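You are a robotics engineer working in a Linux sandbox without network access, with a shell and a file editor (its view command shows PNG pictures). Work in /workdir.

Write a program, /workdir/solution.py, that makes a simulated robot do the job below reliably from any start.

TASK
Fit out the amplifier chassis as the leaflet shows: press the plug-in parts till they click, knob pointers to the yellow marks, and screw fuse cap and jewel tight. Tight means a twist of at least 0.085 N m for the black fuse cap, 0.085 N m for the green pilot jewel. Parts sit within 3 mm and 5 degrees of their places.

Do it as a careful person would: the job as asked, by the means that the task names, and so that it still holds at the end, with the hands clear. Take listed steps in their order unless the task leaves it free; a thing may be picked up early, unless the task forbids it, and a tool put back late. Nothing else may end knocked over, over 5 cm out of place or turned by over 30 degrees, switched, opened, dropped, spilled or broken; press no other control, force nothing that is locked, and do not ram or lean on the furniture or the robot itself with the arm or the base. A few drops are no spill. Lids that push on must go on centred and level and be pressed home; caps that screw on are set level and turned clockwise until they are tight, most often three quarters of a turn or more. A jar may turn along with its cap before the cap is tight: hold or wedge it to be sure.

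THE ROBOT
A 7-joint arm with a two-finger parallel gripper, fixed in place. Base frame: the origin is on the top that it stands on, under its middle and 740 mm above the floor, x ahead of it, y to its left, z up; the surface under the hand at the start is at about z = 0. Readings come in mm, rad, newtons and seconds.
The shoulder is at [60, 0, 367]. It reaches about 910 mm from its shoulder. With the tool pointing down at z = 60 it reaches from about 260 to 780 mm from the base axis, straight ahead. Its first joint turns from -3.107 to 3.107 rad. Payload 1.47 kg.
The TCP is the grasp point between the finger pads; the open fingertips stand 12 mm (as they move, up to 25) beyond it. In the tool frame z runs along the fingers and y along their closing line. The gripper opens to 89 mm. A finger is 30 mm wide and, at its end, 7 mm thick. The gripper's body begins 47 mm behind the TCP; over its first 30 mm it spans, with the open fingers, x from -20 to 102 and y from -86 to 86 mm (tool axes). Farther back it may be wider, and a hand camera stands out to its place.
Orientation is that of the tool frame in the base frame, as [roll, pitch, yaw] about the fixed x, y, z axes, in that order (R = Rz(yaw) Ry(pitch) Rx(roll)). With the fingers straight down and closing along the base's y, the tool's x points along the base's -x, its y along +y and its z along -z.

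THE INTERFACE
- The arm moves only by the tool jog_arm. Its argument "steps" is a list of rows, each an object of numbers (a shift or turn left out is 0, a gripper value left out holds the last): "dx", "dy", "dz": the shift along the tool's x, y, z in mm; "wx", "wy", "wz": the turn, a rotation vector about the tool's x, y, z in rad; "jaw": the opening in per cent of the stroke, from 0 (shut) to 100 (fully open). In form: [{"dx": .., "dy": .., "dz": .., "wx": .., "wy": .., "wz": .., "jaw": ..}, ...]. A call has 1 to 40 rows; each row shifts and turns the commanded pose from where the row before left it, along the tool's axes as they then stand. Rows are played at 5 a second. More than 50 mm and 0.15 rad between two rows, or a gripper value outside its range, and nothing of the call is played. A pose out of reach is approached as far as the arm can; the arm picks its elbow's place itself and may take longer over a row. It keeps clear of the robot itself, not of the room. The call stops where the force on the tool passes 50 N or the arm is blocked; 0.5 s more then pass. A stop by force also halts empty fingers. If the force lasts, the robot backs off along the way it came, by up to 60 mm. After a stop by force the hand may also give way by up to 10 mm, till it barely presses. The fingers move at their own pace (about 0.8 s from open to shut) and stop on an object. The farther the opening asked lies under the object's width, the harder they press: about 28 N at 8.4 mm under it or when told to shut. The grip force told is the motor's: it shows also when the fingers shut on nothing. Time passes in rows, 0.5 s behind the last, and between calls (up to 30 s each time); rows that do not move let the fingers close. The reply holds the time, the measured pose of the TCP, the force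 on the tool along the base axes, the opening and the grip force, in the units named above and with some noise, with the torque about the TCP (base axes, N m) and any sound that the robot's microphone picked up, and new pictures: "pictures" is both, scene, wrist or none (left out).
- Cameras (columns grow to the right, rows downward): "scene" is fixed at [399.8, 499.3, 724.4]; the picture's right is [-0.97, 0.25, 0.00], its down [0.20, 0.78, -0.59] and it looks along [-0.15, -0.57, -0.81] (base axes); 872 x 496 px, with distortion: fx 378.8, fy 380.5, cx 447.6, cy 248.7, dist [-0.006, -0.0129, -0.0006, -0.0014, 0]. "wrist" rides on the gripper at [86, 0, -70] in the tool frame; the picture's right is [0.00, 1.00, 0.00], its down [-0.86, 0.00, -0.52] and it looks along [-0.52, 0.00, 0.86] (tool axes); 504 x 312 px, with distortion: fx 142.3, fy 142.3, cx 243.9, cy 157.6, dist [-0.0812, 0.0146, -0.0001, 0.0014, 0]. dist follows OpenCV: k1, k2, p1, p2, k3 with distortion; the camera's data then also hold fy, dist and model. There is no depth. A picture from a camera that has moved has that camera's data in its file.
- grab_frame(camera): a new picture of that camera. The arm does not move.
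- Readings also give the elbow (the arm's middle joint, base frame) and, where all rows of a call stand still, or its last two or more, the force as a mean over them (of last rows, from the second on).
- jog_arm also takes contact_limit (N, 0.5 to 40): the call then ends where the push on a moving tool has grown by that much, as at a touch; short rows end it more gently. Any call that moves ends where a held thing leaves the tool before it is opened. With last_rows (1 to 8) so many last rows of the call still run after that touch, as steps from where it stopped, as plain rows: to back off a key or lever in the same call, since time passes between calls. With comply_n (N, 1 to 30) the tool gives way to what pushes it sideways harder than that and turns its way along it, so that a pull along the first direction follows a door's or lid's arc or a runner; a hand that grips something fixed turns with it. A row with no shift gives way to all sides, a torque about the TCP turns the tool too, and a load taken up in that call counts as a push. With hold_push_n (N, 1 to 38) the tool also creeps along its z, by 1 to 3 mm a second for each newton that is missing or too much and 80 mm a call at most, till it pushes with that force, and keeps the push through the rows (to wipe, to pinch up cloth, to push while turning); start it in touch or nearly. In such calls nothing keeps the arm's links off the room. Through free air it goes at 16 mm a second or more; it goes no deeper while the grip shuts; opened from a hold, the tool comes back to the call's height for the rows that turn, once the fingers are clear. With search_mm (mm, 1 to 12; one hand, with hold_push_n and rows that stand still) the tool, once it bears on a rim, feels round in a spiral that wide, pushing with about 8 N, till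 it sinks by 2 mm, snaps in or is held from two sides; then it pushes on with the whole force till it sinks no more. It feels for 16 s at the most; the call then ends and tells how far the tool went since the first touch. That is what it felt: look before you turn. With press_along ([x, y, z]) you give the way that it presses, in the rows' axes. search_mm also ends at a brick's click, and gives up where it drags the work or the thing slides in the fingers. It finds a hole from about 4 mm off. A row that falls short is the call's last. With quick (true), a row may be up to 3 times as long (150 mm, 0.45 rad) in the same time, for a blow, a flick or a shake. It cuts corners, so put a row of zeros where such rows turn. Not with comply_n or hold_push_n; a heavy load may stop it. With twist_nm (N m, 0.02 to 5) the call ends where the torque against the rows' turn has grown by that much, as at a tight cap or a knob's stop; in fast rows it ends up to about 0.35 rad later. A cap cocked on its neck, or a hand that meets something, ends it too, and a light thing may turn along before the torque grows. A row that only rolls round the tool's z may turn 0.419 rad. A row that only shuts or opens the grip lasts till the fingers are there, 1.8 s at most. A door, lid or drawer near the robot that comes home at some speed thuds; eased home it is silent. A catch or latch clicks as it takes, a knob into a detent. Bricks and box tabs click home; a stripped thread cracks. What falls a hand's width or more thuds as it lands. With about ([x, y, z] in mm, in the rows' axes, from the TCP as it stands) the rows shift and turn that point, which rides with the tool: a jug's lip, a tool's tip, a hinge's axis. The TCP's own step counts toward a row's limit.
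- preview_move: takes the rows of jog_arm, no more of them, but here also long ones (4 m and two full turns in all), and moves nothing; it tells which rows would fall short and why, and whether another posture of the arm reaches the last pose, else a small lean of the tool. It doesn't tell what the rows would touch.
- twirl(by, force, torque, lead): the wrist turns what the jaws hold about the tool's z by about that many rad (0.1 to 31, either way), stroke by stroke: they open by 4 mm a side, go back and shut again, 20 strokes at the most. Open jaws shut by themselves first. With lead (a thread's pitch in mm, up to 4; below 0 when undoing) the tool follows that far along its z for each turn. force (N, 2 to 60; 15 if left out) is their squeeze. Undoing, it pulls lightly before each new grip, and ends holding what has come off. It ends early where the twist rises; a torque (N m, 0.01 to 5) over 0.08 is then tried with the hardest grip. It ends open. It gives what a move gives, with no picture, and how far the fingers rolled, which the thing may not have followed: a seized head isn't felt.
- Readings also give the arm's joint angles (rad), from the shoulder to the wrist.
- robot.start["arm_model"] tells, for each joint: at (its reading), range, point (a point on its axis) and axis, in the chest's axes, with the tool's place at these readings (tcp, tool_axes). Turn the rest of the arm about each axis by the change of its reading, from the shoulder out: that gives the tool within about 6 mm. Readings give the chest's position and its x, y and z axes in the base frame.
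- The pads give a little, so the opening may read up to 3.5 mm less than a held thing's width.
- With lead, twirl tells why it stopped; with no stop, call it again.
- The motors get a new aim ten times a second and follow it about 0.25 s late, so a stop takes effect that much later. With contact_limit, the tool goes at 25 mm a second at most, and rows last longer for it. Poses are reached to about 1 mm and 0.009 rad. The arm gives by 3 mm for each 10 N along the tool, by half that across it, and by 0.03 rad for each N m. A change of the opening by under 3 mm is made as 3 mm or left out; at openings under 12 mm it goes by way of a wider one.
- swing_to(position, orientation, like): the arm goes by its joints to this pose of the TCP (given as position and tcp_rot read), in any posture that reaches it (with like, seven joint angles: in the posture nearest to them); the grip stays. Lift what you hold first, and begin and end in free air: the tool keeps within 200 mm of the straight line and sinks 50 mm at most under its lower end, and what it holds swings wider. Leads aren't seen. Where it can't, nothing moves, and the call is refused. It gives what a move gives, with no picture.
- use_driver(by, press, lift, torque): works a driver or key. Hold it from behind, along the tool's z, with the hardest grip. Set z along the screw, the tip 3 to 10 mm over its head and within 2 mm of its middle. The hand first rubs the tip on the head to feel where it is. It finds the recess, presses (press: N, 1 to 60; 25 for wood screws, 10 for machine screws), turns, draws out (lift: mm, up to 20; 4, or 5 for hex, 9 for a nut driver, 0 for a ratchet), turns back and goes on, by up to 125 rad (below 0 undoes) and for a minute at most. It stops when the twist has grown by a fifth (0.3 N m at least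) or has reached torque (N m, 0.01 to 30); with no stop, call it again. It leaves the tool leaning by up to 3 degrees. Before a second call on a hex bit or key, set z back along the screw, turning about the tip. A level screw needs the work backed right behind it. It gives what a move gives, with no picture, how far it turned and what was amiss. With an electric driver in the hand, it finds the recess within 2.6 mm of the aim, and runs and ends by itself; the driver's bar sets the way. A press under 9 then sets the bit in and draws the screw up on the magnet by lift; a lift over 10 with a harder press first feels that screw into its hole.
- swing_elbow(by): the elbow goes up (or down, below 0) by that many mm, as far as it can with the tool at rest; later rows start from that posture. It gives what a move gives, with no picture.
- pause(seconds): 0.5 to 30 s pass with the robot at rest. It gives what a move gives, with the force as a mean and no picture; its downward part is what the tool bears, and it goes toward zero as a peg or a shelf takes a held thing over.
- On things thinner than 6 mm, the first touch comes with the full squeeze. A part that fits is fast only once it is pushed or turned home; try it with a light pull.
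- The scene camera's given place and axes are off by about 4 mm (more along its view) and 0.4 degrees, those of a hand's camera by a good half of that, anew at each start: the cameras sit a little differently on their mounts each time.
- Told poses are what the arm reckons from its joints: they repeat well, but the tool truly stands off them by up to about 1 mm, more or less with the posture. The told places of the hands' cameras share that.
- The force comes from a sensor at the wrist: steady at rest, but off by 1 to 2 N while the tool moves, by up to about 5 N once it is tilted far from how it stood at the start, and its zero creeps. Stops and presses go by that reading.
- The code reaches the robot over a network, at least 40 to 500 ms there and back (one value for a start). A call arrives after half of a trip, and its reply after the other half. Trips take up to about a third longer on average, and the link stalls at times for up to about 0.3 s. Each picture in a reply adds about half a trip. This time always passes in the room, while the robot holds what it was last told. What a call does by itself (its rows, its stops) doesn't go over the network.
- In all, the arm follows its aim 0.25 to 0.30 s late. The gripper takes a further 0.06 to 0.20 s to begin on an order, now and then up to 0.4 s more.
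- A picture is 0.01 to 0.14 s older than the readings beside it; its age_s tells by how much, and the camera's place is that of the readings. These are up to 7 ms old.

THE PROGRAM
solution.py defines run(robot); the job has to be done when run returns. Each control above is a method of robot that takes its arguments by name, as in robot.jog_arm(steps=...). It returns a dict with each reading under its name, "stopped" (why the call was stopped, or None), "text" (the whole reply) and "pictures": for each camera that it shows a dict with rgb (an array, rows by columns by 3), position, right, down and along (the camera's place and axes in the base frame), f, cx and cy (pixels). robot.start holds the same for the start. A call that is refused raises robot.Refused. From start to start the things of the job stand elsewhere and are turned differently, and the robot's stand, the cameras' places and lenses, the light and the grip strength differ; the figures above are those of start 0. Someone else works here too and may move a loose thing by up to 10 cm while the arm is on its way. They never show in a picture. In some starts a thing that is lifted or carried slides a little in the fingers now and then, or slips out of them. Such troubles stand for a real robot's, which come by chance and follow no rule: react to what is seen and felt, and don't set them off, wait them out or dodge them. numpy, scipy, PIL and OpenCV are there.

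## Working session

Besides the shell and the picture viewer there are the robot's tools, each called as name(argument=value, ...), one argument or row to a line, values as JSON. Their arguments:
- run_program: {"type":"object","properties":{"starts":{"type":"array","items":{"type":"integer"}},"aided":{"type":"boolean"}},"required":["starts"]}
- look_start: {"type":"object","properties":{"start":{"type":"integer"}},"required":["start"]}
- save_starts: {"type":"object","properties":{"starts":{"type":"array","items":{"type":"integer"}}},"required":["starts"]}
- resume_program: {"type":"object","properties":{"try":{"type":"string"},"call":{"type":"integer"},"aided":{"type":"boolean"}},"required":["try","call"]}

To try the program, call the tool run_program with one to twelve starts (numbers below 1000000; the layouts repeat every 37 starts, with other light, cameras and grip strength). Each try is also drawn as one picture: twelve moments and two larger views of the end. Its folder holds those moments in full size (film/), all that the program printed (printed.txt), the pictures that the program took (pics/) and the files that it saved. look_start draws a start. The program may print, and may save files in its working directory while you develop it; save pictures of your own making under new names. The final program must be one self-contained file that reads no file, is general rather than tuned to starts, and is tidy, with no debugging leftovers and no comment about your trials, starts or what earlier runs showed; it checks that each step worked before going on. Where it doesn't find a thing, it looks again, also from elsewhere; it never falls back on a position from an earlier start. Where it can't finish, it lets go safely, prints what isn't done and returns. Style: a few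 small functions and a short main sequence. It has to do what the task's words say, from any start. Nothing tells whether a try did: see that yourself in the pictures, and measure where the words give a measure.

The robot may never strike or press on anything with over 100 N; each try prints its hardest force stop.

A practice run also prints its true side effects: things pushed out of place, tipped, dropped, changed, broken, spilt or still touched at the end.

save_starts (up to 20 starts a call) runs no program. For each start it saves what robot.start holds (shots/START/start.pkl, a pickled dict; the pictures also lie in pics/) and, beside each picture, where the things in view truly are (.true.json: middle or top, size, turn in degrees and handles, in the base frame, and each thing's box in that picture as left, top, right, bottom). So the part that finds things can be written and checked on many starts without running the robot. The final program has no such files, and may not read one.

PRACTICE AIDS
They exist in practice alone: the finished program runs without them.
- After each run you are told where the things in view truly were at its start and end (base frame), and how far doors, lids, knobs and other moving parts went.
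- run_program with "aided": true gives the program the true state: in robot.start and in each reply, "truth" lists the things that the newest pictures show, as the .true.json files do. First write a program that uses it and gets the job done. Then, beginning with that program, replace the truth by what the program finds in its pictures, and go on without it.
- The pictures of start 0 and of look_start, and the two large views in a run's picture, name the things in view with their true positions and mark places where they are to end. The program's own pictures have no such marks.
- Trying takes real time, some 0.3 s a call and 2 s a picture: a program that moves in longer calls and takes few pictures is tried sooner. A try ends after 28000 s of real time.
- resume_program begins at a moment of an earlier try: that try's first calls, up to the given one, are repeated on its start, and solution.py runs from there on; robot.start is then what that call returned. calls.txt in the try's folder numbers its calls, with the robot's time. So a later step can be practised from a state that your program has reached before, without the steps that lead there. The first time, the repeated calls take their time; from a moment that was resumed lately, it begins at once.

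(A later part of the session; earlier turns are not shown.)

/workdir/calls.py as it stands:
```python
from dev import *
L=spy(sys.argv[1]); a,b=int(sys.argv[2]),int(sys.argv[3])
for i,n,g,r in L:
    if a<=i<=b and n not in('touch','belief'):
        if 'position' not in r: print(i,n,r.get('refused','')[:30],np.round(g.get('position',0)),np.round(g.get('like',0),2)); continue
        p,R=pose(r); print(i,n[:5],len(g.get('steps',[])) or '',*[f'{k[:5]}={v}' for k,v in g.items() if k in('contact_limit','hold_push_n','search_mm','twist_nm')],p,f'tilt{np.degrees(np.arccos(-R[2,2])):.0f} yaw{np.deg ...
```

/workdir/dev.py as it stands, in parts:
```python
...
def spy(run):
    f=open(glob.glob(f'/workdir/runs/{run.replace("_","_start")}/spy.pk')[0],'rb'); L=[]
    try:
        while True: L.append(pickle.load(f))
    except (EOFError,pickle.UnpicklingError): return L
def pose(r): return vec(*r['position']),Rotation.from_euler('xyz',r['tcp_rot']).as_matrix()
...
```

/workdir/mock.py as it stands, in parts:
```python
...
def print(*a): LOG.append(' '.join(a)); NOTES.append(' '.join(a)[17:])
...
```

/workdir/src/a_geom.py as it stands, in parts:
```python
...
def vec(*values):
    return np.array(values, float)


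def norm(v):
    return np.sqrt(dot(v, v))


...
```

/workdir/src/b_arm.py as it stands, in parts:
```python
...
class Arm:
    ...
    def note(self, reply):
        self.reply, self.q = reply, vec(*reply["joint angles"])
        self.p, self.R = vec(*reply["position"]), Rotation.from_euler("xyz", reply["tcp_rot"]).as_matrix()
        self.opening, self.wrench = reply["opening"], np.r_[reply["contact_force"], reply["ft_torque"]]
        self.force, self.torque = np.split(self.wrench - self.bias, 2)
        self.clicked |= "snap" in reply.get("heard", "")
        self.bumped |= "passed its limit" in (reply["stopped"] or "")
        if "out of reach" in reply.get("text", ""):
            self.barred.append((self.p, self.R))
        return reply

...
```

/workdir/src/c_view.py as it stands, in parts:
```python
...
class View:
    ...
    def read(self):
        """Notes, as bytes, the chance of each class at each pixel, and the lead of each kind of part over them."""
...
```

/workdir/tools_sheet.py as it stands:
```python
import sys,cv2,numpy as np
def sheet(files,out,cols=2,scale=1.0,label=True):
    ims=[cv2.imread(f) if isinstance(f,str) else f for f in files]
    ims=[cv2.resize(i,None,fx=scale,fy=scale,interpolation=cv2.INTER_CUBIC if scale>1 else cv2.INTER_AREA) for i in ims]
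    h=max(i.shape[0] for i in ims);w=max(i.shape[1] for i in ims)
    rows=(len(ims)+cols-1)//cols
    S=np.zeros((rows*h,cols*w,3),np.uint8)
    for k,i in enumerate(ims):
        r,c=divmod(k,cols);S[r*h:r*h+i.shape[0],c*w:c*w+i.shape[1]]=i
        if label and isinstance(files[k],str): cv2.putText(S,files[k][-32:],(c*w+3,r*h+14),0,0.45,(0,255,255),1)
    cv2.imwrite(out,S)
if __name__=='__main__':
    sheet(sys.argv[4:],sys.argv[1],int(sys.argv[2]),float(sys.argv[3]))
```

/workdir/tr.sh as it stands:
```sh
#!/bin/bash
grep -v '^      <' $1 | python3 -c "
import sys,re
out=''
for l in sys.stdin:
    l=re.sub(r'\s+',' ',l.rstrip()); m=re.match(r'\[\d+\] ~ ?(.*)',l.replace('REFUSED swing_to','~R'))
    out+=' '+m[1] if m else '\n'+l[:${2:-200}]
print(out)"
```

run_program(
  starts=[135,136,137,138,139,140,141,142,143,144,145,147],
  aided=true,
)

```text
start 135: the program ran to its end; ended at 2882 s after 1569 calls; force stops 1, the hardest at 50 N; side effects: none; picture: runs/035_start135/film.png
truly, at the start (base frame, mm): amplifier chassis middle [263.0, 127.0, 51.0], turned -94.0 degrees; blue filter capacitor middle [252.0, -176.0, 49.0], turned -39.0 degrees; blue filter capacitor middle [194.0, -310.0, 31.0], turned 42.0 degrees; black-based output valve middle [332.0, -123.0, 53.0], turned -90.0 degrees; black-based output valve middle [332.0, -180.0, 53.0], turned -90.0 degrees; brown-based rectifier valve middle [332.0, -237.0, 56.0], turned -90.0 degrees; preamp valve middle [398.0, 511.0, 11.0], turned 140.0 degrees; screening can middle [371.0, 570.0, 14.0], turned 130.0 degrees; preamp valve middle [268.0, 440.0, 41.0], turned -90.0 degrees; screening can middle [332.0, 440.0, 50.0], turned -90.0 degrees; preamp valve middle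 [268.0, 383.0, 41.0], turned -90.0 degrees; screening can middle [332.0, 383.0, 50.0], turned -90.0 degrees; cream pointer knob middle [207.0, 497.0, 28.0], turned -55.0 degrees; cream pointer knob middle [207.0, 383.0, 28.0], turned -110.0 degrees; cream pointer knob middle [138.0, 462.0, 28.0], turned -61.0 degrees; cream pointer knob middle [80.0, 417.0, 10.0], turned -99.0 degrees
truly, at the end (base frame, mm): amplifier chassis middle [263.0, 127.0, 51.0], turned -94.0 degrees; blue filter capacitor middle [257.0, 106.0, 83.0], turned 28.0 degrees; blue filter capacitor middle [252.0, 41.0, 83.0], turned -15.0 degrees; black-based output valve middle [331.0, 191.0, 100.0], turned 34.0 degrees; black-based output valve middle [327.0, 126.0, 100.0], turned -27.0 degrees; brown-based rectifier valve middle [323.0, 59.0, 103.0], turned -41.0 degrees; screening can middle [263.0, 173.0, 84.0], turned -150.0 degrees; screening can middle [267.0, 227.0, 84.0], turned -88.0 degrees; screening can middle [270.0, 282.0, 84.0], turned -73.0 degrees; cream pointer knob middle [196.0, 177.0, 65.0], turned -95.0 degrees; cream pointer knob middle [200.0, 232.0, 65.0], turned -94.0 degrees; cream pointer knob middle [203.0, 287.0, 65.0], turned -94.0 degrees; cream pointer knob middle [193.0, 122.0, 65.0], turned -93.0 degrees; red link plug middle [241.0, -23.0, 66.0], turned -55.0 degrees; black fuse cap middle [181.0, -20.0, 75.0], turned 31.0 degrees; green pilot jewel middle [188.0, 47.0, 72.0], turned 29.0 degrees
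The chassis is fitted out.

start 136: the program ran to its end; ended at 2594 s after 1213 calls; force stops 0; side effects: none; picture: runs/035_start136/film.png
truly, at the start (base frame, mm): amplifier chassis middle [309.0, 166.0, 51.0], turned -89.0 degrees; blue filter capacitor middle [306.0, -137.0, 49.0], turned -155.0 degrees; blue filter capacitor middle [226.0, -270.0, 31.0], turned -112.0 degrees; white cartridge fuse middle [197.0, -73.0, 21.0], turned -90.0 degrees; black-based output valve middle [382.0, -73.0, 53.0], turned -90.0 degrees; black-based output valve middle [382.0, -130.0, 53.0], turned -90.0 degrees; brown-based rectifier valve middle [280.0, -249.0, 18.0], turned -128.0 degrees; preamp valve middle [432.0, 496.0, 10.0], turned -16.0 degrees; screening can middle [375.0, 547.0, 32.0], turned -50.0 degrees; preamp valve middle [318.0, 490.0, 41.0], turned -90.0 degrees; screening can middle [382.0, 490.0, 50.0], turned -90.0 degrees; preamp valve middle [318.0, 433.0, 41.0], turned -90.0 degrees; screening can middle [382.0, 433.0, 50.0], turned -90.0 degrees; cream pointer knob middle [257.0, 547.0, 28.0], turned -55.0 degrees; cream pointer knob middle [267.0, 422.0, 28.0], turned -74.0 degrees; cream pointer knob middle [197.0, 535.0, 28.0], turned -140.0 degrees
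truly, at the end (base frame, mm): amplifier chassis middle [309.0, 166.0, 51.0], turned -89.0 degrees; blue filter capacitor middle [304.0, 144.0, 83.0], turned -91.0 degrees; blue filter capacitor middle [305.0, 79.0, 83.0], turned -44.0 degrees; black-based output valve middle [372.0, 171.0, 100.0], turned -71.0 degrees; black-based output valve middle [371.0, 236.0, 100.0], turned -41.0 degrees; brown-based rectifier valve middle [374.0, 104.0, 103.0], turned -77.0 degrees; screening can middle [305.0, 211.0, 84.0], turned -114.0 degrees; screening can middle [303.0, 266.0, 84.0], turned -132.0 degrees; screening can middle [302.0, 321.0, 84.0], turned -26.0 degrees; cream pointer knob middle [238.0, 210.0, 65.0], turned -88.0 degrees; cream pointer knob middle [236.0, 265.0, 65.0], turned -90.0 degrees; cream pointer knob middle [235.0, 320.0, 65.0], turned -88.0 degrees; cream pointer knob middle [239.0, 155.0, 65.0], turned -89.0 degrees; red link plug middle [300.0, 14.0, 66.0], turned -55.0 degrees; black fuse cap middle [240.0, 13.0, 75.0], turned 117.0 degrees; green pilot jewel middle [241.0, 80.0, 72.0], turned -31.0 degrees
Trouble with the knob: the knob has moved.
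The chassis is fitted out.

start 137: the program ran to its end; ended at 2785 s after 1351 calls; force stops 0; side effects: none; picture: runs/035_start137/film.png
truly, at the start (base frame, mm): amplifier chassis middle [270.0, 180.0, 51.0], turned -90.0 degrees; blue filter capacitor middle [323.0, -29.0, 45.0], turned -2.0 degrees; blue filter capacitor middle [400.0, -255.0, 31.0], turned 167.0 degrees; white cartridge fuse middle [197.0, -73.0, 21.0], turned -90.0 degrees; black-based output valve middle [382.0, -73.0, 53.0], turned -90.0 degrees; black-based output valve middle [382.0, -130.0, 53.0], turned -90.0 degrees; brown-based rectifier valve middle [264.0, -255.0, 18.0], turned 92.0 degrees; preamp valve middle [431.0, 554.0, 11.0], turned -88.0 degrees; screening can middle [471.0, 443.0, 14.0], turned 111.0 degrees; preamp valve middle [318.0, 490.0, 41.0], turned -90.0 degrees; screening can middle [382.0, 490.0, 50.0], turned -90.0 degrees; preamp valve middle [318.0, 433.0, 41.0], turned -90.0 degrees; screening can middle [382.0, 433.0, 50.0], turned -90.0 degrees; cream pointer knob middle [257.0, 547.0, 28.0], turned -55.0 degrees; cream pointer knob middle [167.0, 387.0, 12.0], turned 147.0 degrees; cream pointer knob middle [129.0, 613.0, 10.0], turned 178.0 degrees
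truly, at the end (base frame, mm): amplifier chassis middle [270.0, 180.0, 51.0], turned -90.0 degrees; blue filter capacitor middle [265.0, 92.0, 83.0], turned -178.0 degrees; blue filter capacitor middle [264.0, 157.0, 83.0], turned -69.0 degrees; black-based output valve middle [334.0, 183.0, 100.0], turned 125.0 degrees; black-based output valve middle [334.0, 248.0, 100.0], turned -41.0 degrees; brown-based rectifier valve middle [334.0, 116.0, 103.0], turned -61.0 degrees; screening can middle [267.0, 225.0, 84.0], turned 91.0 degrees; screening can middle [267.0, 335.0, 84.0], turned -59.0 degrees; screening can middle [267.0, 280.0, 84.0], turned -162.0 degrees; cream pointer knob middle [200.0, 280.0, 65.0], turned -92.0 degrees; cream pointer knob middle [200.0, 170.0, 65.0], turned -90.0 degrees; cream pointer knob middle [200.0, 225.0, 65.0], turned -90.0 degrees; cream pointer knob middle [200.0, 335.0, 65.0], turned -89.0 degrees; red link plug middle [258.0, 28.0, 66.0], turned -41.0 degrees; black fuse cap middle [198.0, 28.0, 75.0], turned 35.0 degrees; green pilot jewel middle [200.0, 95.0, 72.0], turned 23.0 degrees
The chassis is fitted out.

start 138: the program ran to its end; ended at 2749 s after 1346 calls; force stops 0; side effects: none; picture: runs/035_start138/film.png
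truly, at the start (base frame, mm): amplifier chassis middle [270.0, 180.0, 51.0], turned -90.0 degrees; blue filter capacitor middle [333.0, -115.0, 49.0], turned -27.0 degrees; blue filter capacitor middle [274.0, -277.0, 31.0], turned -28.0 degrees; white cartridge fuse middle [197.0, -73.0, 21.0], turned -90.0 degrees; black-based output valve middle [382.0, -73.0, 53.0], turned -90.0 degrees; black-based output valve middle [382.0, -130.0, 53.0], turned -90.0 degrees; brown-based rectifier valve middle [405.0, -259.0, 18.0], turned -132.0 degrees; preamp valve middle [443.0, 514.0, 11.0], turned -123.0 degrees; screening can middle [380.0, 569.0, 32.0], turned -15.0 degrees; preamp valve middle [318.0, 490.0, 41.0], turned -90.0 degrees; screening can middle [367.0, 496.0, 32.0], turned -53.0 degrees; preamp valve middle [307.0, 388.0, 11.0], turned -71.0 degrees; screening can middle [382.0, 433.0, 50.0], turned -90.0 degrees; cream pointer knob middle [257.0, 547.0, 28.0], turned -55.0 degrees; cream pointer knob middle [194.0, 409.0, 28.0], turned -58.0 degrees; cream pointer knob middle [134.0, 570.0, 10.0], turned -103.0 degrees
truly, at the end (base frame, mm): amplifier chassis middle [270.0, 180.0, 51.0], turned -90.0 degrees; blue filter capacitor middle [265.0, 158.0, 83.0], turned 37.0 degrees; blue filter capacitor middle [265.0, 94.0, 83.0], turned -144.0 degrees; black-based output valve middle [334.0, 248.0, 100.0], turned 50.0 degrees; black-based output valve middle [334.0, 183.0, 100.0], turned 140.0 degrees; brown-based rectifier valve middle [334.0, 116.0, 103.0], turned -76.0 degrees; screening can middle [267.0, 280.0, 84.0], turned 11.0 degrees; screening can middle [267.0, 225.0, 84.0], turned 58.0 degrees; screening can middle [267.0, 335.0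, 84.0], turned -39.0 degrees; cream pointer knob middle [200.0, 225.0, 65.0], turned -90.0 degrees; cream pointer knob middle [200.0, 280.0, 65.0], turned -91.0 degrees; cream pointer knob middle [200.0, 335.0, 65.0], turned -90.0 degrees; cream pointer knob middle [200.0, 170.0, 65.0], turned -89.0 degrees; red link plug middle [258.0, 28.0, 66.0], turned -56.0 degrees; black fuse cap middle [198.0, 28.0, 75.0], turned -87.0 degrees; green pilot jewel middle [200.0, 95.0, 72.0], turned 157.0 degrees
Trouble with the fuse cap: the fuse cap has moved.
The chassis is fitted out.

start 139: the program ran to its end; ended at 2451 s after 1182 calls; force stops 0; side effects: none; picture: runs/035_start139/film.png
truly, at the start (base frame, mm): amplifier chassis middle [270.0, 230.0, 51.0], turned -90.0 degrees; blue filter capacitor middle [313.0, 3.0, 49.0], turned 137.0 degrees; blue filter capacitor middle [375.0, -225.0, 31.0], turned 4.0 degrees; black-based output valve middle [382.0, -23.0, 53.0], turned -90.0 degrees; black-based output valve middle [382.0, -80.0, 53.0], turned -90.0 degrees; brown-based rectifier valve middle [302.0, -205.0, 18.0], turned -72.0 degrees; preamp valve middle [334.0, 653.0, 11.0], turned -15.0 degrees; screening can middle [457.0, 641.0, 14.0], turned 105.0 degrees; preamp valve middle [318.0, 540.0, 41.0], turned -90.0 degrees; screening can middle [382.0, 540.0, 50.0], turned -90.0 degrees; preamp valve middle [318.0, 483.0, 41.0], turned -90.0 degrees; screening can middle [364.0, 468.0, 32.0], turned 59.0 degrees; cream pointer knob middle [257.0, 597.0, 28.0], turned -55.0 degrees; cream pointer knob middle [202.0, 478.0, 28.0], turned -134.0 degrees; cream pointer knob middle [145.0, 562.0, 10.0], turned -152.0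 degrees; cream pointer knob middle [116.0, 506.0, 10.0], turned 16.0 degrees
truly, at the end (base frame, mm): amplifier chassis middle [270.0, 230.0, 51.0], turned -90.0 degrees; blue filter capacitor middle [265.0, 209.0, 83.0], turned -160.0 degrees; blue filter capacitor middle [264.0, 143.0, 83.0], turned -53.0 degrees; black-based output valve middle [334.0, 233.0, 100.0], turned 109.0 degrees; black-based output valve middle [334.0, 298.0, 100.0], turned 139.0 degrees; brown-based rectifier valve middle [333.0, 166.0, 103.0], turned -34.0 degrees; screening can middle [267.0, 275.0, 84.0], turned 133.0 degrees; screening can middle [267.0, 385.0, 84.0], turned -116.0 degrees; screening can middle [267.0, 330.0, 84.0], turned -91.0 degrees; cream pointer knob middle [200.0, 330.0, 65.0], turned -89.0 degrees; cream pointer knob middle [200.0, 385.0, 65.0], turned -92.0 degrees; cream pointer knob middle [200.0, 275.0, 65.0], turned -89.0 degrees; cream pointer knob middle [200.0, 220.0, 65.0], turned -91.0 degrees; red link plug middle [257.0, 78.0, 66.0], turned -25.0 degrees; black fuse cap middle [197.0, 78.0, 75.0], turned 120.0 degrees; green pilot jewel middle [199.0, 145.0, 72.0], turned -44.0 degrees
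Trouble with the screening can: the fingers met something at the screening can.
The chassis is fitted out.

start 140: the program ran to its end; ended at 2577 s after 1264 calls; force stops 0; side effects: none; picture: runs/035_start140/film.png
truly, at the start (base frame, mm): amplifier chassis middle [275.0, 169.0, 51.0], turned -88.0 degrees; blue filter capacitor middle [332.0, -109.0, 49.0], turned 157.0 degrees; blue filter capacitor middle [340.0, -258.0, 31.0], turned 1.0 degrees; black-based output valve middle [382.0, -73.0, 53.0], turned -90.0 degrees; black-based output valve middle [382.0, -130.0, 53.0], turned -90.0 degrees; brown-based rectifier valve middle [272.0, -246.0, 18.0], turned -48.0 degrees; preamp valve middle [466.0, 560.0, 11.0], turned -107.0 degrees; screening can middle [341.0, 614.0, 14.0], turned 116.0 degrees; preamp valve middle [318.0, 490.0, 41.0], turned -90.0 degrees; screening can middle [382.0, 490.0, 50.0], turned -90.0 degrees; preamp valve middle [318.0, 433.0, 41.0], turned -90.0 degrees; screening can middle [401.0, 431.0, 32.0], turned 96.0 degrees; cream pointer knob middle [257.0, 547.0, 28.0], turned -55.0 degrees; cream pointer knob middle [257.0, 433.0, 28.0], turned -110.0 degrees; cream pointer knob middle [128.0, 506.0, 10.0], turned 170.0 degrees; cream pointer knob middle [120.0, 450.0, 10.0], turned -118.0 degrees
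truly, at the end (base frame, mm): amplifier chassis middle [275.0, 169.0, 51.0], turned -88.0 degrees; blue filter capacitor middle [273.0, 82.0, 83.0], turned -138.0 degrees; blue filter capacitor middle [270.0, 147.0, 83.0], turned 65.0 degrees; black-based output valve middle [339.0, 174.0, 100.0], turned -40.0 degrees; black-based output valve middle [337.0, 239.0, 100.0], turned -72.0 degrees; brown-based rectifier valve middle [341.0, 107.0, 103.0], turned -94.0 degrees; screening can middle [269.0, 269.0, 84.0], turned -57.0 degrees; screening can middle [267.0, 324.0, 84.0], turned -13.0 degrees; screening can middle [270.0, 214.0, 84.0], turned -49.0 degrees; cream pointer knob middle [200.0, 322.0, 65.0], turned -87.0 degrees; cream pointer knob middle [203.0, 212.0, 65.0], turned -87.0 degrees; cream pointer knob middle [205.0, 157.0, 65.0], turned -89.0 degrees; cream pointer knob middle [202.0, 267.0, 65.0], turned -87.0 degrees; red link plug middle [268.0, 17.0, 66.0], turned -56.0 degrees; black fuse cap middle [207.0, 15.0, 75.0], turned 36.0 degrees; green pilot jewel middle [207.0, 82.0, 72.0], turned -46.0 degrees
Trouble with the knob: the arm stopped in row 4: the held thing left the tool; the commanded pose is now the measured one.
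The chassis is fitted out.

start 141: the program ran to its end; ended at 3287 s after 1407 calls; force stops 0; side effects: none; picture: runs/035_start141/film.png
truly, at the start (base frame, mm): amplifier chassis middle [318.0, -64.0, 51.0], turned -135.0 degrees; blue filter capacitor middle [171.0, -273.0, 49.0], turned -134.0 degrees; blue filter capacitor middle [143.0, -395.0, 49.0], turned -10.0 degrees; black-based output valve middle [217.0, -318.0, 53.0], turned -134.0 degrees; black-based output valve middle [177.0, -359.0, 53.0], turned -134.0 degrees; brown-based rectifier valve middle [-20.0, -388.0, 18.0], turned 105.0 degrees; preamp valve middle [743.0, 122.0, 11.0], turned 84.0 degrees; screening can middle [614.0, -54.0, 14.0], turned 83.0 degrees; preamp valve middle [571.0, 122.0, 41.0], turned -135.0 degrees; screening can middle [617.0, 76.0, 50.0], turned -135.0 degrees; screening can middle [549.0, -11.0, 24.0], turned -172.0 degrees; cream pointer knob middle [569.0, 205.0, 28.0], turned -100.0 degrees; cream pointer knob middle [515.0, 124.0, 28.0], turned -30.0 degrees; cream pointer knob middle [538.0, 302.0, 10.0], turned -30.0 degrees; cream pointer knob middle [446.0, 235.0, 10.0], turned 62.0 degrees; red link plug middle [127.0, -231.0, 24.0], turned -134.0 degrees
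truly, at the end (base frame, mm): amplifier chassis middle [318.0, -64.0, 51.0], turned -135.0 degrees; blue filter capacitor middle [299.0, -76.0, 83.0], turned 21.0 degrees; blue filter capacitor middle [252.0, -122.0, 83.0], turned -96.0 degrees; black-based output valve middle [411.0, -61.0, 100.0], turned -71.0 degrees; black-based output valve middle [365.0, -107.0, 100.0], turned -84.0 degrees; brown-based rectifier valve middle [318.0, -154.0, 103.0], turned 41.0 degrees; screening can middle [387.0, 9.0, 84.0], turned -154.0 degrees; screening can middle [425.0, 48.0, 84.0], turned -134.0 degrees; screening can middle [348.0, -30.0, 84.0], turned 179.0 degrees; cream pointer knob middle [339.0, 56.0, 65.0], turned -136.0 degrees; cream pointer knob middle [378.0, 95.0, 65.0], turned -136.0 degrees; cream pointer knob middle [300.0, 17.0, 65.0], turned -135.0 degrees; cream pointer knob middle [261.0, -21.0, 65.0], turned -137.0 degrees; red link plug middle [202.0, -163.0, 67.0], turned -145.0 degrees; black fuse cap middle [160.0, -121.0, 75.0], turned -37.0 degrees; green pilot jewel middle [208.0, -75.0, 72.0], turned -78.0 degrees
Trouble with the screening can: the fingers didn't get the screening can.
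The chassis is fitted out.

start 142: the program ran to its end; ended at 2648 s after 1289 calls; force stops 0; side effects: none; picture: runs/035_start142/film.png
truly, at the start (base frame, mm): amplifier chassis middle [255.0, 269.0, 51.0], turned -93.0 degrees; blue filter capacitor middle [318.0, 27.0, 49.0], turned -90.0 degrees; blue filter capacitor middle [268.0, -186.0, 31.0], turned 142.0 degrees; white cartridge fuse middle [197.0, 27.0, 21.0], turned -90.0 degrees; black-based output valve middle [382.0, 27.0, 53.0], turned -90.0 degrees; black-based output valve middle [382.0, -30.0, 53.0], turned -90.0 degrees; brown-based rectifier valve middle [412.0, -177.0, 18.0], turned -148.0 degrees; preamp valve middle [455.0, 621.0, 11.0], turned 174.0 degrees; screening can middle [452.0, 672.0, 14.0], turned 161.0 degrees; preamp valve middle [318.0, 590.0, 41.0], turned -90.0 degrees; screening can middle [382.0, 590.0, 50.0], turned -90.0 degrees; preamp valve middle [318.0, 533.0, 41.0], turned -90.0 degrees; screening can middle [382.0, 533.0, 50.0], turned -90.0 degrees; cream pointer knob middle [257.0, 647.0, 28.0], turned -55.0 degrees; cream pointer knob middle [277.0, 471.0, 10.0], turned -114.0 degrees; cream pointer knob middle [99.0, 608.0, 12.0], turned -100.0 degrees
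truly, at the end (base frame, mm): amplifier chassis middle [255.0, 269.0, 51.0], turned -92.0 degrees; blue filter capacitor middle [247.0, 182.0, 83.0], turned -11.0 degrees; blue filter capacitor middle [249.0, 247.0, 83.0], turned -150.0 degrees; black-based output valve middle [322.0, 334.0, 100.0], turned -26.0 degrees; black-based output valve middle [319.0, 269.0, 100.0], turned 20.0 degrees; brown-based rectifier valve middle [317.0, 202.0, 103.0], turned -30.0 degrees; screening can middle [254.0, 314.0, 84.0], turned -72.0 degrees; screening can middle [259.0, 424.0, 84.0], turned -86.0 degrees; screening can middle [257.0, 369.0, 84.0], turned -177.0 degrees; cream pointer knob middle [192.0, 427.0, 65.0], turned -92.0 degrees; cream pointer knob middle [185.0, 262.0, 65.0], turned -92.0 degrees; cream pointer knob middle [187.0, 317.0, 65.0], turned -91.0 degrees; cream pointer knob middle [190.0, 372.0, 65.0], turned -90.0 degrees; red link plug middle [237.0, 117.0, 67.0], turned -117.0 degrees; black fuse cap middle [177.0, 120.0, 75.0], turned -145.0 degrees; green pilot jewel middle [182.0, 187.0, 72.0], turned -103.0 degrees
The chassis is fitted out.

start 143: the program ran to its end; ended at 2433 s after 1229 calls; force stops 0; side effects: none; picture: runs/035_start143/film.png
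truly, at the start (base frame, mm): amplifier chassis middle [315.0, 65.0, 51.0], turned -88.0 degrees; blue filter capacitor middle [313.0, -219.0, 49.0], turned -6.0 degrees; blue filter capacitor middle [309.0, -283.0, 49.0], turned -80.0 degrees; white cartridge fuse middle [197.0, -173.0, 21.0], turned -90.0 degrees; black-based output valve middle [382.0, -173.0, 53.0], turned -90.0 degrees; black-based output valve middle [382.0, -230.0, 53.0], turned -90.0 degrees; brown-based rectifier valve middle [357.0, -371.0, 18.0], turned 47.0 degrees; preamp valve middle [445.0, 419.0, 11.0], turned 153.0 degrees; screening can middle [456.0, 503.0, 14.0], turned 129.0 degrees; preamp valve middle [318.0, 390.0, 41.0], turned -90.0 degrees; screening can middle [382.0, 390.0, 50.0], turned -90.0 degrees; preamp valve middle [318.0, 333.0, 41.0], turned -90.0 degrees; screening can middle [382.0, 333.0, 50.0], turned -90.0 degrees; cream pointer knob middle [257.0, 447.0, 28.0], turned -55.0 degrees; cream pointer knob middle [259.0, 318.0, 28.0], turned -55.0 degrees; cream pointer knob middle [136.0, 457.0, 10.0], turned 20.0 degrees
truly, at the end (base frame, mm): amplifier chassis middle [315.0, 64.0, 51.0], turned -88.0 degrees; blue filter capacitor middle [311.0, 43.0, 83.0], turned -92.0 degrees; blue filter capacitor middle [314.0, -23.0, 83.0], turned -121.0 degrees; black-based output valve middle [376.0, 135.0, 100.0], turned -40.0 degrees; black-based output valve middle [379.0, 70.0, 100.0], turned -25.0 degrees; brown-based rectifier valve middle [382.0, 3.0, 103.0], turned -128.0 degrees; screening can middle [310.0, 109.0, 84.0], turned -105.0 degrees; screening can middle [306.0, 219.0, 84.0], turned -149.0 degrees; screening can middle [308.0, 164.0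, 84.0], turned -134.0 degrees; cream pointer knob middle [239.0, 216.0, 65.0], turned -88.0 degrees; cream pointer knob middle [243.0, 106.0, 65.0], turned -88.0 degrees; cream pointer knob middle [246.0, 51.0, 65.0], turned -86.0 degrees; cream pointer knob middle [241.0, 161.0, 65.0], turned -88.0 degrees; red link plug middle [310.0, -88.0, 67.0], turned -70.0 degrees; black fuse cap middle [250.0, -90.0, 75.0], turned 137.0 degrees; green pilot jewel middle [249.0, -23.0, 72.0], turned 174.0 degrees
Trouble with the capacitor: the arm stopped in row 5: the held thing left the tool; the commanded pose is now the measured one.
The chassis is fitted out.

start 144: the program ran to its end; ended at 2507 s after 1246 calls; force stops 0; side effects: none; picture: runs/035_start144/film.png
truly, at the start (base frame, mm): amplifier chassis middle [250.0, 224.0, 51.0], turned -86.0 degrees; blue filter capacitor middle [306.0, -25.0, 49.0], turned 51.0 degrees; blue filter capacitor middle [270.0, -218.0, 31.0], turned 108.0 degrees; white cartridge fuse middle [197.0, -23.0, 21.0], turned -90.0 degrees; black-based output valve middle [382.0, -23.0, 53.0], turned -90.0 degrees; black-based output valve middle [382.0, -80.0, 53.0], turned -90.0 degrees; brown-based rectifier valve middle [423.0, -211.0, 18.0], turned -90.0 degrees; preamp valve middle [321.0, 657.0, 11.0], turned -67.0 degrees; screening can middle [450.0, 582.0, 14.0], turned 105.0 degrees; preamp valve middle [318.0, 540.0, 41.0], turned -90.0 degrees; screening can middle [387.0, 531.0, 32.0], turned 49.0 degrees; preamp valve middle [318.0, 483.0, 41.0], turned -90.0 degrees; screening can middle [372.0, 465.0, 32.0], turned 95.0 degrees; cream pointer knob middle [257.0, 597.0, 28.0], turned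 -55.0 degrees; cream pointer knob middle [231.0, 545.0, 28.0], turned 46.0 degrees; cream pointer knob middle [142.0, 554.0, 10.0], turned -92.0 degrees
truly, at the end (base frame, mm): amplifier chassis middle [250.0, 224.0, 51.0], turned -86.0 degrees; blue filter capacitor middle [251.0, 136.0, 83.0], turned 85.0 degrees; blue filter capacitor middle [246.0, 201.0, 83.0], turned -173.0 degrees; black-based output valve middle [314.0, 231.0, 100.0], turned 125.0 degrees; black-based output valve middle [310.0, 296.0, 100.0], turned -25.0 degrees; brown-based rectifier valve middle [319.0, 164.0, 103.0], turned -28.0 degrees; screening can middle [241.0, 323.0, 84.0], turned -56.0 degrees; screening can middle [237.0, 378.0, 84.0], turned 6.0 degrees; screening can middle [244.0, 268.0, 84.0], turned -85.0 degrees; cream pointer knob middle [174.0, 319.0, 65.0], turned -87.0 degrees; cream pointer knob middle [170.0, 374.0, 65.0], turned -87.0 degrees; cream pointer knob middle [178.0, 264.0, 65.0], turned -86.0 degrees; cream pointer knob middle [181.0, 209.0, 65.0], turned -86.0 degrees; red link plug middle [248.0, 71.0, 66.0], turned -57.0 degrees; black fuse cap middle [188.0, 67.0, 75.0], turned 100.0 degrees; green pilot jewel middle [186.0, 134.0, 72.0], turned 79.0 degrees
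The chassis is fitted out.

start 145: the program ran to its end; ended at 2819 s after 1174 calls; force stops 0; side effects: none; picture: runs/035_start145/film.png
truly, at the start (base frame, mm): amplifier chassis middle [270.0, 180.0, 51.0], turned -90.0 degrees; blue filter capacitor middle [403.0, 3.0, 31.0], turned 63.0 degrees; blue filter capacitor middle [274.0, -168.0, 49.0], turned 51.0 degrees; white cartridge fuse middle [197.0, -73.0, 21.0], turned -90.0 degrees; black-based output valve middle [382.0, -73.0, 53.0], turned -90.0 degrees; black-based output valve middle [382.0, -130.0, 53.0], turned -90.0 degrees; brown-based rectifier valve middle [390.0, -274.0, 18.0], turned 95.0 degrees; preamp valve middle [408.0, 613.0, 11.0], turned 0.0 degrees; screening can middle [329.0, 554.0, 32.0], turned -14.0 degrees; preamp valve middle [318.0, 490.0, 41.0], turned -90.0 degrees; screening can middle [382.0, 490.0, 50.0], turned -90.0 degrees; preamp valve middle [330.0, 388.0, 11.0], turned -12.0 degrees; screening can middle [382.0, 433.0, 50.0], turned -90.0 degrees; cream pointer knob middle [257.0, 547.0, 28.0], turned -55.0 degrees; cream pointer knob middle [243.0, 485.0, 28.0], turned -1.0 degrees; cream pointer knob middle [117.0, 440.0, 10.0], turned -80.0 degrees
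truly, at the end (base frame, mm): amplifier chassis middle [270.0, 180.0, 51.0], turned -90.0 degrees; blue filter capacitor middle [264.0, 94.0, 83.0], turned 141.0 degrees; blue filter capacitor middle [265.0, 158.0, 83.0], turned 117.0 degrees; black-based output valve middle [334.0, 183.0, 100.0], turned -40.0 degrees; black-based output valve middle [334.0, 248.0, 100.0], turned -24.0 degrees; brown-based rectifier valve middle [334.0, 116.0, 103.0], turned -92.0 degrees; screening can middle [267.0, 225.0, 84.0], turned 18.0 degrees; screening can middle [267.0, 280.0, 84.0], turned -162.0 degrees; screening can middle [267.0, 335.0, 84.0], turned -14.0 degrees; cream pointer knob middle [200.0, 225.0, 65.0], turned -88.0 degrees; cream pointer knob middle [200.0, 280.0, 65.0], turned -91.0 degrees; cream pointer knob middle [200.0, 170.0, 65.0], turned -91.0 degrees; cream pointer knob middle [200.0, 335.0, 65.0], turned -93.0 degrees; red link plug middle [258.0, 28.0, 66.0], turned -55.0 degrees; black fuse cap middle [198.0, 28.0, 75.0], turned 12.0 degrees; green pilot jewel middle [200.0, 95.0, 72.0], turned 156.0 degrees
The chassis is fitted out.

start 147: the program ran to its end; ended at 2537 s after 1214 calls; force stops 0; side effects: none; picture: runs/035_start147/film.png
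truly, at the start (base frame, mm): amplifier chassis middle [307.0, 77.0, 51.0], turned -95.0 degrees; blue filter capacitor middle [316.0, -197.0, 49.0], turned -96.0 degrees; blue filter capacitor middle [334.0, -314.0, 49.0], turned 152.0 degrees; white cartridge fuse middle [197.0, -173.0, 21.0], turned -90.0 degrees; black-based output valve middle [382.0, -173.0, 53.0], turned -90.0 degrees; black-based output valve middle [382.0, -230.0, 53.0], turned -90.0 degrees; brown-based rectifier valve middle [346.0, -373.0, 18.0], turned -65.0 degrees; preamp valve middle [315.0, 508.0, 10.0], turned -148.0 degrees; screening can middle [358.0, 619.0, 14.0], turned -87.0 degrees; preamp valve middle [318.0, 390.0, 41.0], turned -90.0 degrees; screening can middle [382.0, 390.0, 50.0], turned -90.0 degrees; preamp valve middle [318.0, 333.0, 41.0], turned -90.0 degrees; screening can middle [388.0, 343.0, 32.0], turned 169.0 degrees; cream pointer knob middle [257.0, 447.0, 28.0], turned -55.0 degrees; cream pointer knob middle [257.0, 333.0, 28.0], turned -110.0 degrees; cream pointer knob middle [127.0, 398.0, 10.0], turned -144.0 degrees
truly, at the end (base frame, mm): amplifier chassis middle [307.0, 77.0, 51.0], turned -95.0 degrees; blue filter capacitor middle [300.0, 56.0, 83.0], turned 88.0 degrees; blue filter capacitor middle [294.0, -9.0, 83.0], turned -9.0 degrees; black-based output valve middle [377.0, 139.0, 100.0], turned -10.0 degrees; black-based output valve middle [371.0, 75.0, 100.0], turned -40.0 degrees; brown-based rectifier valve middle [365.0, 8.0, 103.0], turned 85.0 degrees; screening can middle [313.0, 177.0, 84.0], turned 81.0 degrees; screening can middle [317.0, 232.0, 84.0], turned -72.0 degrees; screening can middle [308.0, 122.0,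 84.0], turned 109.0 degrees; cream pointer knob middle [251.0, 238.0, 65.0], turned -95.0 degrees; cream pointer knob middle [246.0, 183.0, 65.0], turned -95.0 degrees; cream pointer knob middle [241.0, 128.0, 65.0], turned -97.0 degrees; cream pointer knob middle [236.0, 73.0, 65.0], turned -94.0 degrees; red link plug middle [282.0, -73.0, 66.0], turned -56.0 degrees; black fuse cap middle [222.0, -68.0, 75.0], turned -20.0 degrees; green pilot jewel middle [230.0, -2.0, 72.0], turned 166.0 degrees
The chassis is fitted out.
```

```bash
cd /workdir; for d in runs/035_*; do echo "== $d $(tail -1 $d/trace.txt)"; grep -E '!!|##|SHORT|pull|retreat|SIDE|make_room' $d/trace.txt | cut -c1-150 | awk '{k=$2; if(k==l&&(k=="~SHORT"||k=="~retreat"))next; l=k; print}' ; done
```

```text
== runs/035_start135 [1569] end 69 min, cpu 214 s, rss 222 MB
[257] ~SIDE1
[341] ~SIDE1
== runs/035_start136 [1213] end 52 min, cpu 140 s, rss 246 MB
[245] ~retreat
[367] ~SIDE1
[1002] !! take the knob has moved
== runs/035_start137 [1351] end 57 min, cpu 164 s, rss 236 MB
== runs/035_start138 [1346] end 56 min, cpu 162 s, rss 242 MB
[264] ~retreat
[705] !! take the fuse cap has moved
== runs/035_start139 [1182] end 48 min, cpu 128 s, rss 240 MB
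[467] !! take the fingers met something at the screening can
== runs/035_start140 [1264] end 54 min, cpu 171 s, rss 222 MB
[252] ~retreat
[1003] ##  stopped in row 4: the held thing left the tool; the commanded pose is now the measured one [257.  433.7 196.6]
[1003] !! take the arm stopped in row 4: the held thing left the tool; the commanded pose is now the measured one
== runs/035_start141 [1407] end 64 min, cpu 155 s, rss 247 MB
[257] ~retreat
[358] make_room <preamp valve [510.   37.4  10.5] [-0.55, 0.83, 0.0] s0.54 v0.0>
[585] !! take the fingers didn't get the screening can
== runs/035_start142 [1289] end 56 min, cpu 145 s, rss 242 MB
[303] make_room <preamp valve [454.6 619.3  10.5] [-0.99, 0.1, 0.0] s0.71 v0.0>
== runs/035_start143 [1229] end 51 min, cpu 151 s, rss 264 MB
[214] ## thud stopped in row 5: the held thing left the tool; the commanded pose is now the measured one [ 307.4 -283.7  234.9]
[214] !! take the arm stopped in row 5: the held thing left the tool; the commanded pose is now the measured one
[648] ~SIDE1
== runs/035_start144 [1246] end 51 min, cpu 148 s, rss 236 MB
[297] ~SIDE1
[617] ~SIDE1
== runs/035_start145 [1174] end 57 min, cpu 139 s, rss 239 MB
== runs/035_start147 [1214] end 51 min, cpu 144 s, rss 240 MB
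[283] ~retreat
```

```bash
cd /workdir; cat > chk.py <<'E'
import sys,re,glob,subprocess
# per seat: did it click / get tight
for d in sorted(glob.glob(f'runs/{sys.argv[1]}_*')):
    t=open(d+'/trace.txt').read(); out=[]
    for part in re.split(r'\[\d+\] fit \[',t)[1:]:
        name=part.split(' (')[0]; last=part[part.rfind('~insert'):]
        if name in('capacitor','fuse'): m=re.findall(r'~(-?\d+\.\d)/\d+',last); out.append(f'{name[:3]}:{m[-1] if m else "?"}')
        elif name in('fuse cap','jewel'): tw=re.findall(r'~(-?\d+)\n',last); T=re.findall(r'~T(-?\d+\.\d)',last); out.append(f'{name[-3:]}:{",".join(tw[-3:])}@{T[-1]}')
        else:
            m=re.findall(r'snap ?\n(?:\[\d+\] ~(-?\d+\.\d)/(\d+))?',last); out.append(f'{name[:3]}:{m[-1][1] or "s"}' if m else f'{name[:3]}:NOCLICK')
    print(d[-3:],' '.join(out))
E
python3 chk.py 035
```

```text
135 out:17 out:11 rec:12 cap:0.4 cap:0.4 pre:7 pre:7 pre:8 scr:15 scr:40 scr:35 lin:14 fus:-0.9 cap:11,15,16@-0.7 pil:29 wel:13,12,16@0.8 kno:40 kno:28 kno:28 kno:18
136 out:14 out:12 rec:13 cap:0.4 cap:0.5 pre:7 pre:12 pre:13 scr:34 scr:24 scr:26 lin:18 fus:0.2 cap:15,11,14@0.4 pil:22 wel:13,10,14@0.6 kno:30 kno:23 kno:17 kno:34
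137 out:18 out:12 rec:11 cap:0.6 cap:0.4 pre:7 pre:7 pre:11 scr:32 scr:26 scr:22 lin:14 fus:-0.4 cap:13,14,15@-0.1 pil:16 wel:13,12,14@0.5 kno:30 kno:22 kno:23 kno:24
138 out:17 out:12 rec:15 cap:0.3 cap:0.5 pre:8 pre:s pre:14 scr:24 scr:32 scr:24 lin:s fus:-0.4 cap:12,14,16@-0.2 pil:22 wel:14,13,14@0.6 kno:32 kno:37 kno:22 kno:33
139 out:12 out:12 rec:12 cap:0.2 cap:0.4 pre:8 pre:8 pre:14 scr:30 scr:31 scr:23 lin:15 fus:-0.2 cap:12,11,15@0.0 pil:24 wel:10,15,13@0.5 kno:18 kno:26 kno:26 kno:24
140 out:13 out:15 rec:16 cap:0.5 cap:0.4 pre:s pre:9 pre:7 scr:31 scr:30 scr:30 lin:s fus:-0.5 cap:12,13,14@-0.2 pil:18 wel:-11,31,38@0.5 kno:18 kno:25 kno:29 kno:26
141 out:12 out:16 rec:15 cap:0.4 cap:0.1 pre:13 pre:7 pre:s scr:32 scr:25 scr:22 lin:s fus:-0.1 cap:14,10,15@0.1 pil:18 wel:13,10,16@0.5 kno:35 kno:23 kno:23 kno:18
142 out:15 out:12 rec:12 cap:0.3 cap:0.1 pre:10 pre:8 pre:7 scr:34 scr:24 scr:23 lin:s fus:0.1 cap:14,15,20@0.2 pil:23 wel:12,13,14@0.3 kno:25 kno:31 kno:22 kno:30
143 out:17 out:15 rec:12 cap:0.4 cap:0.4 pre:12 pre:12 pre:s scr:23 scr:28 scr:30 lin:19 fus:0.2 cap:12,13,14@0.4 pil:s wel:12,14,15@0.6 kno:31 kno:24 kno:24 kno:14
144 out:12 out:15 rec:13 cap:0.1 cap:0.6 pre:11 pre:14 pre:12 scr:30 scr:33 scr:30 lin:18 fus:-0.8 cap:13,14,13@0.1 pil:19 wel:13,11,15@0.7 kno:25 kno:25 kno:26 kno:16
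145 out:13 out:12 rec:14 cap:0.2 cap:0.2 pre:9 pre:12 pre:12 scr:31 scr:31 scr:23 lin:14 fus:-0.1 cap:13,12,15@0.1 pil:26 wel:12,13,14@0.5 kno:26 kno:32 kno:15 kno:26
147 out:12 out:16 rec:13 cap:0.4 cap:0.5 pre:11 pre:10 pre:8 scr:17 scr:28 scr:s lin:17 fus:0.1 cap:10,14,17@0.1 pil:21 wel:12,13,13@0.4 kno:32 kno:18 kno:23 kno:36
```

```bash
cd /workdir; export OMP_NUM_THREADS=1 OPENBLAS_NUM_THREADS=1; cat > t46.py <<'E'
exec(open('dev.py').read())
for run in sorted(glob.glob(f'runs/{sys.argv[1]}_*')):
    L=spy(run[5:].replace('start',''))
    for n,name,a,r in L:
        if 'passed its limit' in (r.get('stopped') or '') or norm(vec(*r.get('contact_force',(0,0,0))))>44: print(run,n,name,{k:v for k,v in a.items() if k!='steps'},r['stopped'],r['contact_force'])
E
python3 t46.py 035; ./tr.sh runs/035_start140/trace.txt 120 | awk '/fit \[jewel/{f=1} /fit \[knob/{f=0} f' | cut -c1-900;  ./tr.sh runs/035_start135/trace.txt 120 | awk '/fit \[fuse cap/{f=1} /fit \[knob/{f=0} f' | cut -c1-1500
```

```text
runs/035_start135 337 jog_arm {'search_mm': 3, 'hold_push_n': 11, 'press_along': [-2.168404344971009e-19, 0.005592624435546042, 0.9999843611536748]} stopped in row 7: the force on the tool passed its limit at 50 N (the readings are from after the stop); the commanded pose is now the measured one [-0.3, 0.2, 1.6]
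[794] fit [jewel (85, -70)]
[800] examine <jewel [ 197.4 -184.5 32.5] up s0.69 v0.0>
[800] take <jewel [ 197.4 -184.5 32.5] up s0.69 v0.0> (lean -0 w24.8 o37 s0.0 h10 r1.7) [ 197.4 -184.5 52.9] tilt0 insert sh0.0 T4.0 screw sh0.4 stroke-2.00 tilt0 F7 F7 F7 F6 F8 F7 F6 F6 F5 F1 STOP tighten 4 7 6 6 5 8 8 11 9 12 12 12 12 13 12 11 12 10 10 5 6 5 5 4 1 0 -3 -11 F1 STOP tighten 31 38 T0.5
[626] fit [fuse cap (152, -70)]
[634] examine <fuse cap [ 308.3 -336.4 10.3] [0.96, -0.28, 0.0] s0.58 v0.0>
[634] take <fuse cap [ 308.3 -336.4 10.3] [0.96, -0.28, 0.0] s0.58 v0.0> (lean 47 w20.6 o33 s2.5 h14 r1.7) [ 324.6 -341.
[644] put <fuse cap [ 343.4 -377.6 14. ] up s1.00 v0.0> (lean 47 w20.6 o33 s2.5 h14 r1.7) [ 325.4 -388. 31. ] tilt47 T-0.9
[657] examine <fuse cap [ 343.5 -377.2 14. ] up s0.56 v0.0>
[657] take <fuse cap [ 343.5 -377.2 14. ] up s0.56 v0.0> (lean -14 w20.6 o33 s0.0 h12 r1.4) [ 337.6 -378.3 36.2] tilt14 insert R R R sh0.0 T10.5 search 3 [-3.5 -0.2 -5.7] screw sh0.3 stroke-1.20 tilt14 F8 F1 STOP tighten 3 1 1 1 2 2 3 2 2 4 F1 STOP tighten 1 -0 1 1 0 3 3 3 1 3 F2 STOP tighten 2 2 4 2 3 2 0 3 2 4 4 2 4 2 5 5 5 3 0 4 4 5 3 4 2 3 6 6 4 5 1 4 4 4 4 4 4 0 1 5 F2 STOP tighten 3 2 1 1 -2 1 1 0 3 2 F0 STOP tighten -1 2 1 2 2 3 2 1 2 3 F1 STOP tighten 3 2 1 2 -0 3 4 4 5 6 6 5 4 3 5 3 2 4 4 4 4 3 3 3 1 2 1 3 F2 STOP tighten 2 4 5 3 5 6 3 4 4 6 6 5 3 4 2 4 5 5 6 5 5 7 6 5 5 6 7 6 6 6 8 7 7 4 5 3 6 7 9 3 F9 F0 STOP tighten -1 2 -0 2 2 4 1 -1 -0 0 F1 STOP tighten -0 3 -0 3 4 4 3 2 2 1 F1 STOP tighten 1 1 1 -0 3 3 1 0 -1 1 F0 STOP tighten 2 -0 2 2 0 -1 0 1 0 -1 F1 STOP tighten 3 3 3 4 2 2 4 2 4 5 4 5 4 5 4 5 5 5 6 3 3 4 5 5 3 3 4 3 1 3 4 4 5 4 3 4 5 4 5 4 F1 STOP tighten 4 6 5 4 4 4 4 5 3 2 4 4 5 4 4 6 4 4 5 6 6 4 5 5 5 6 6 7 1 1 2 3 4 1 4 4 3 3 1 5 F1 STOP tighten -1 3 2 0 0 1 1 3 1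 2 F11 F0 STOP tighten 10 9 11 12 11 11 15 16 T-0.7
[1131] fit [pilot bulb (85, -70)]
[1138] examine <pilot bulb [ 147.6 -179.6 18. ] up s0.27 v0.0>
[1138] take <pilot bulb [ 147.6 -179.6 18. ] up s0.27 v0.0> (lean -7 w10.7 o23 s0.0 h16 r3.3) [ 146.6 -182.4 46.7] tilt7 insert R sh1.2 T7.4 search 3 [-2.9 1.2 -0.2] -0.4/10 -0.5/14 -0.9/24 -0.9/24 -1.7/27 press T2.1 1.7/8 1.5/14 1.3/24 snap 0.1/29
[1176] fit [jewel (85, -70)]
[1182] examine <jewel [ 147.4 -236.1 32.5] up s0.71 v0.0>
[1182] take <jewel [ 147.4 -236.1 32.5] up s0.71 v0.0> (lean -7 w24.8 o37 s0.0 h10 r1.7) [ 144.7 -237.4 52.7] tilt7 insert sh1.3 T4.6 screw sh0.0 stroke-2.00 tilt7 F5 F4 F6 F4 F3 F4 F3 F4 F3 F1 STOP tighten 5 3 5 2 1 -7 -6 5 3 8 F1 STOP tighten 3 3 -3 1 -2 -1 -1 1 7 4 F1 STOP tighten 9 8 8 7 5 2 2 -1 -6 6 9 8 8 8 11 11 12 13 12 16 T0.8
```

```bash
cd /workdir; export OMP_NUM_THREADS=1 OPENBLAS_NUM_THREADS=1; python3 calls.py 035_135 333 346 | cut -c1-210; ./tr.sh runs/035_start135/trace.txt 120 | grep -A4 "fit \[preamp" | grep take | cut -c1-400; cat > t47.py <<'E'
exec(open('dev.py').read())
L=spy(sys.argv[1]); a,b=map(int,sys.argv[2:4])
for n,name,arg,r in L:
    if a<=n<=b and 'position' in r:
        p,R=pose(r); print(n,name[:4],len(arg.get('steps',[])),'tw' if 'twist_nm' in arg else '  ',p.round(1),f'yaw{np.degrees(np.arctan2(R[1,0],R[0,0])):.1f} tilt{np.degrees(np.arccos(-R[2,2])):.1f}',r['contact_force'],r['ft_torque'],r['opening'],r['grasp_force'],np.round(r['joint angles'],2),(r['stopped'] or '')[:30])
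E
grep -n "tighten" runs/035_start140/trace.txt
```

```text
333 jog_a 5 [263.9 173.2 143.2] tilt0 yaw150 F [-0.3, 0.2, 0.3] op 20.8  
334 grab_frame  0 0
335 jog_a 2 [265.3 172.9 144.2] tilt0 yaw150 F [-0.2, 0.2, 0.1] op 20.8  
336 jog_a 32 conta=2.5 [264.9 172.9 107.8] tilt0 yaw151 F [-0.3, 0.1, 0.7] op 20.8 stopped in row 26: the force on the tool changed by as much  
337 jog_a 8 searc=3 hold_=11 [263.8 172.6 107.5] tilt0 yaw150 F [-0.3, 0.2, 1.6] op 20.8 stopped in row 7: the force on the tool passed its limit at  
338 jog_a 2 [263.6 172.4 109.7] tilt1 yaw150 F [-0.2, 0.0, 0.4] op 20.8  
339 jog_a 7 conta=3.5 [265.6 176.6 109.1] tilt1 yaw151 F [-0.4, -0.1, 0.2] op 20.8  
340 jog_a 15 conta=3.5 [263.9 173.7 109.4] tilt1 yaw150 F [-0.2, 0.1, 0.4] op 20.8 stopped in row 7: the force on the tool changed by as much a 
341 jog_a 3 [264.8 175.  107.8] tilt1 yaw150 F [-0.7, -1.6, 2.8] op 20.8  
342 jog_a 3 [263.8 173.2 106.2] tilt1 yaw150 F [-0.8, -3.8, 8.0] op 20.8  
343 jog_a 3 [263.6 172.6 104.5] tilt0 yaw150 F [-1.0, -0.2, 11.2] op 20.8  
344 jog_a 3 [263.7 173.  101.1] tilt0 yaw150 F [1.9, 0.0, 8.0] op 20.8  snap
345 jog_a 3 [263.6 173.  101.1] tilt0 yaw150 F [0.0, -0.3, 0.4] op 20.8  
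346 jog_a 1 [263.7 173.  101.1] tilt0 yaw150 F [0.0, -0.1, 0.1] op 32.8  
[238] take <preamp valve [269.1 440.9 40.5] up s0.81 v0.0> (lean -0 w21.0 o33 s0.0 h24 r0.7) [269.1 440.9 60. ] tilt0 insert sh0.3 T11.2 search 3 [ 0.2 1. -2.2] SIDE1 -1.9/9 snap -5.7/7
[269] take <preamp valve [269.6 384.2 40.5] up s0.80 v0.0> (lean -0 w21.0 o33 s0.0 h24 r0.7) [269.6 384.2 60. ] tilt0 insert sh0.3 T7.5 search 3 [ 0.1 0. -2.6] snap -2.6/7
[298] take <preamp valve [397.6 512.7 10.5] [-0.76, 0.65, 0.0] s0.68 v0.0> (lean 54 w21.0 o33 s0.0 h20 r1.1) [393.7 516.
223:[688] ~tighten
235:[707] ~tighten
247:[726] ~tighten
260:[750] ~tighten
297:[877] ~tighten
327:[913] ~tighten
```

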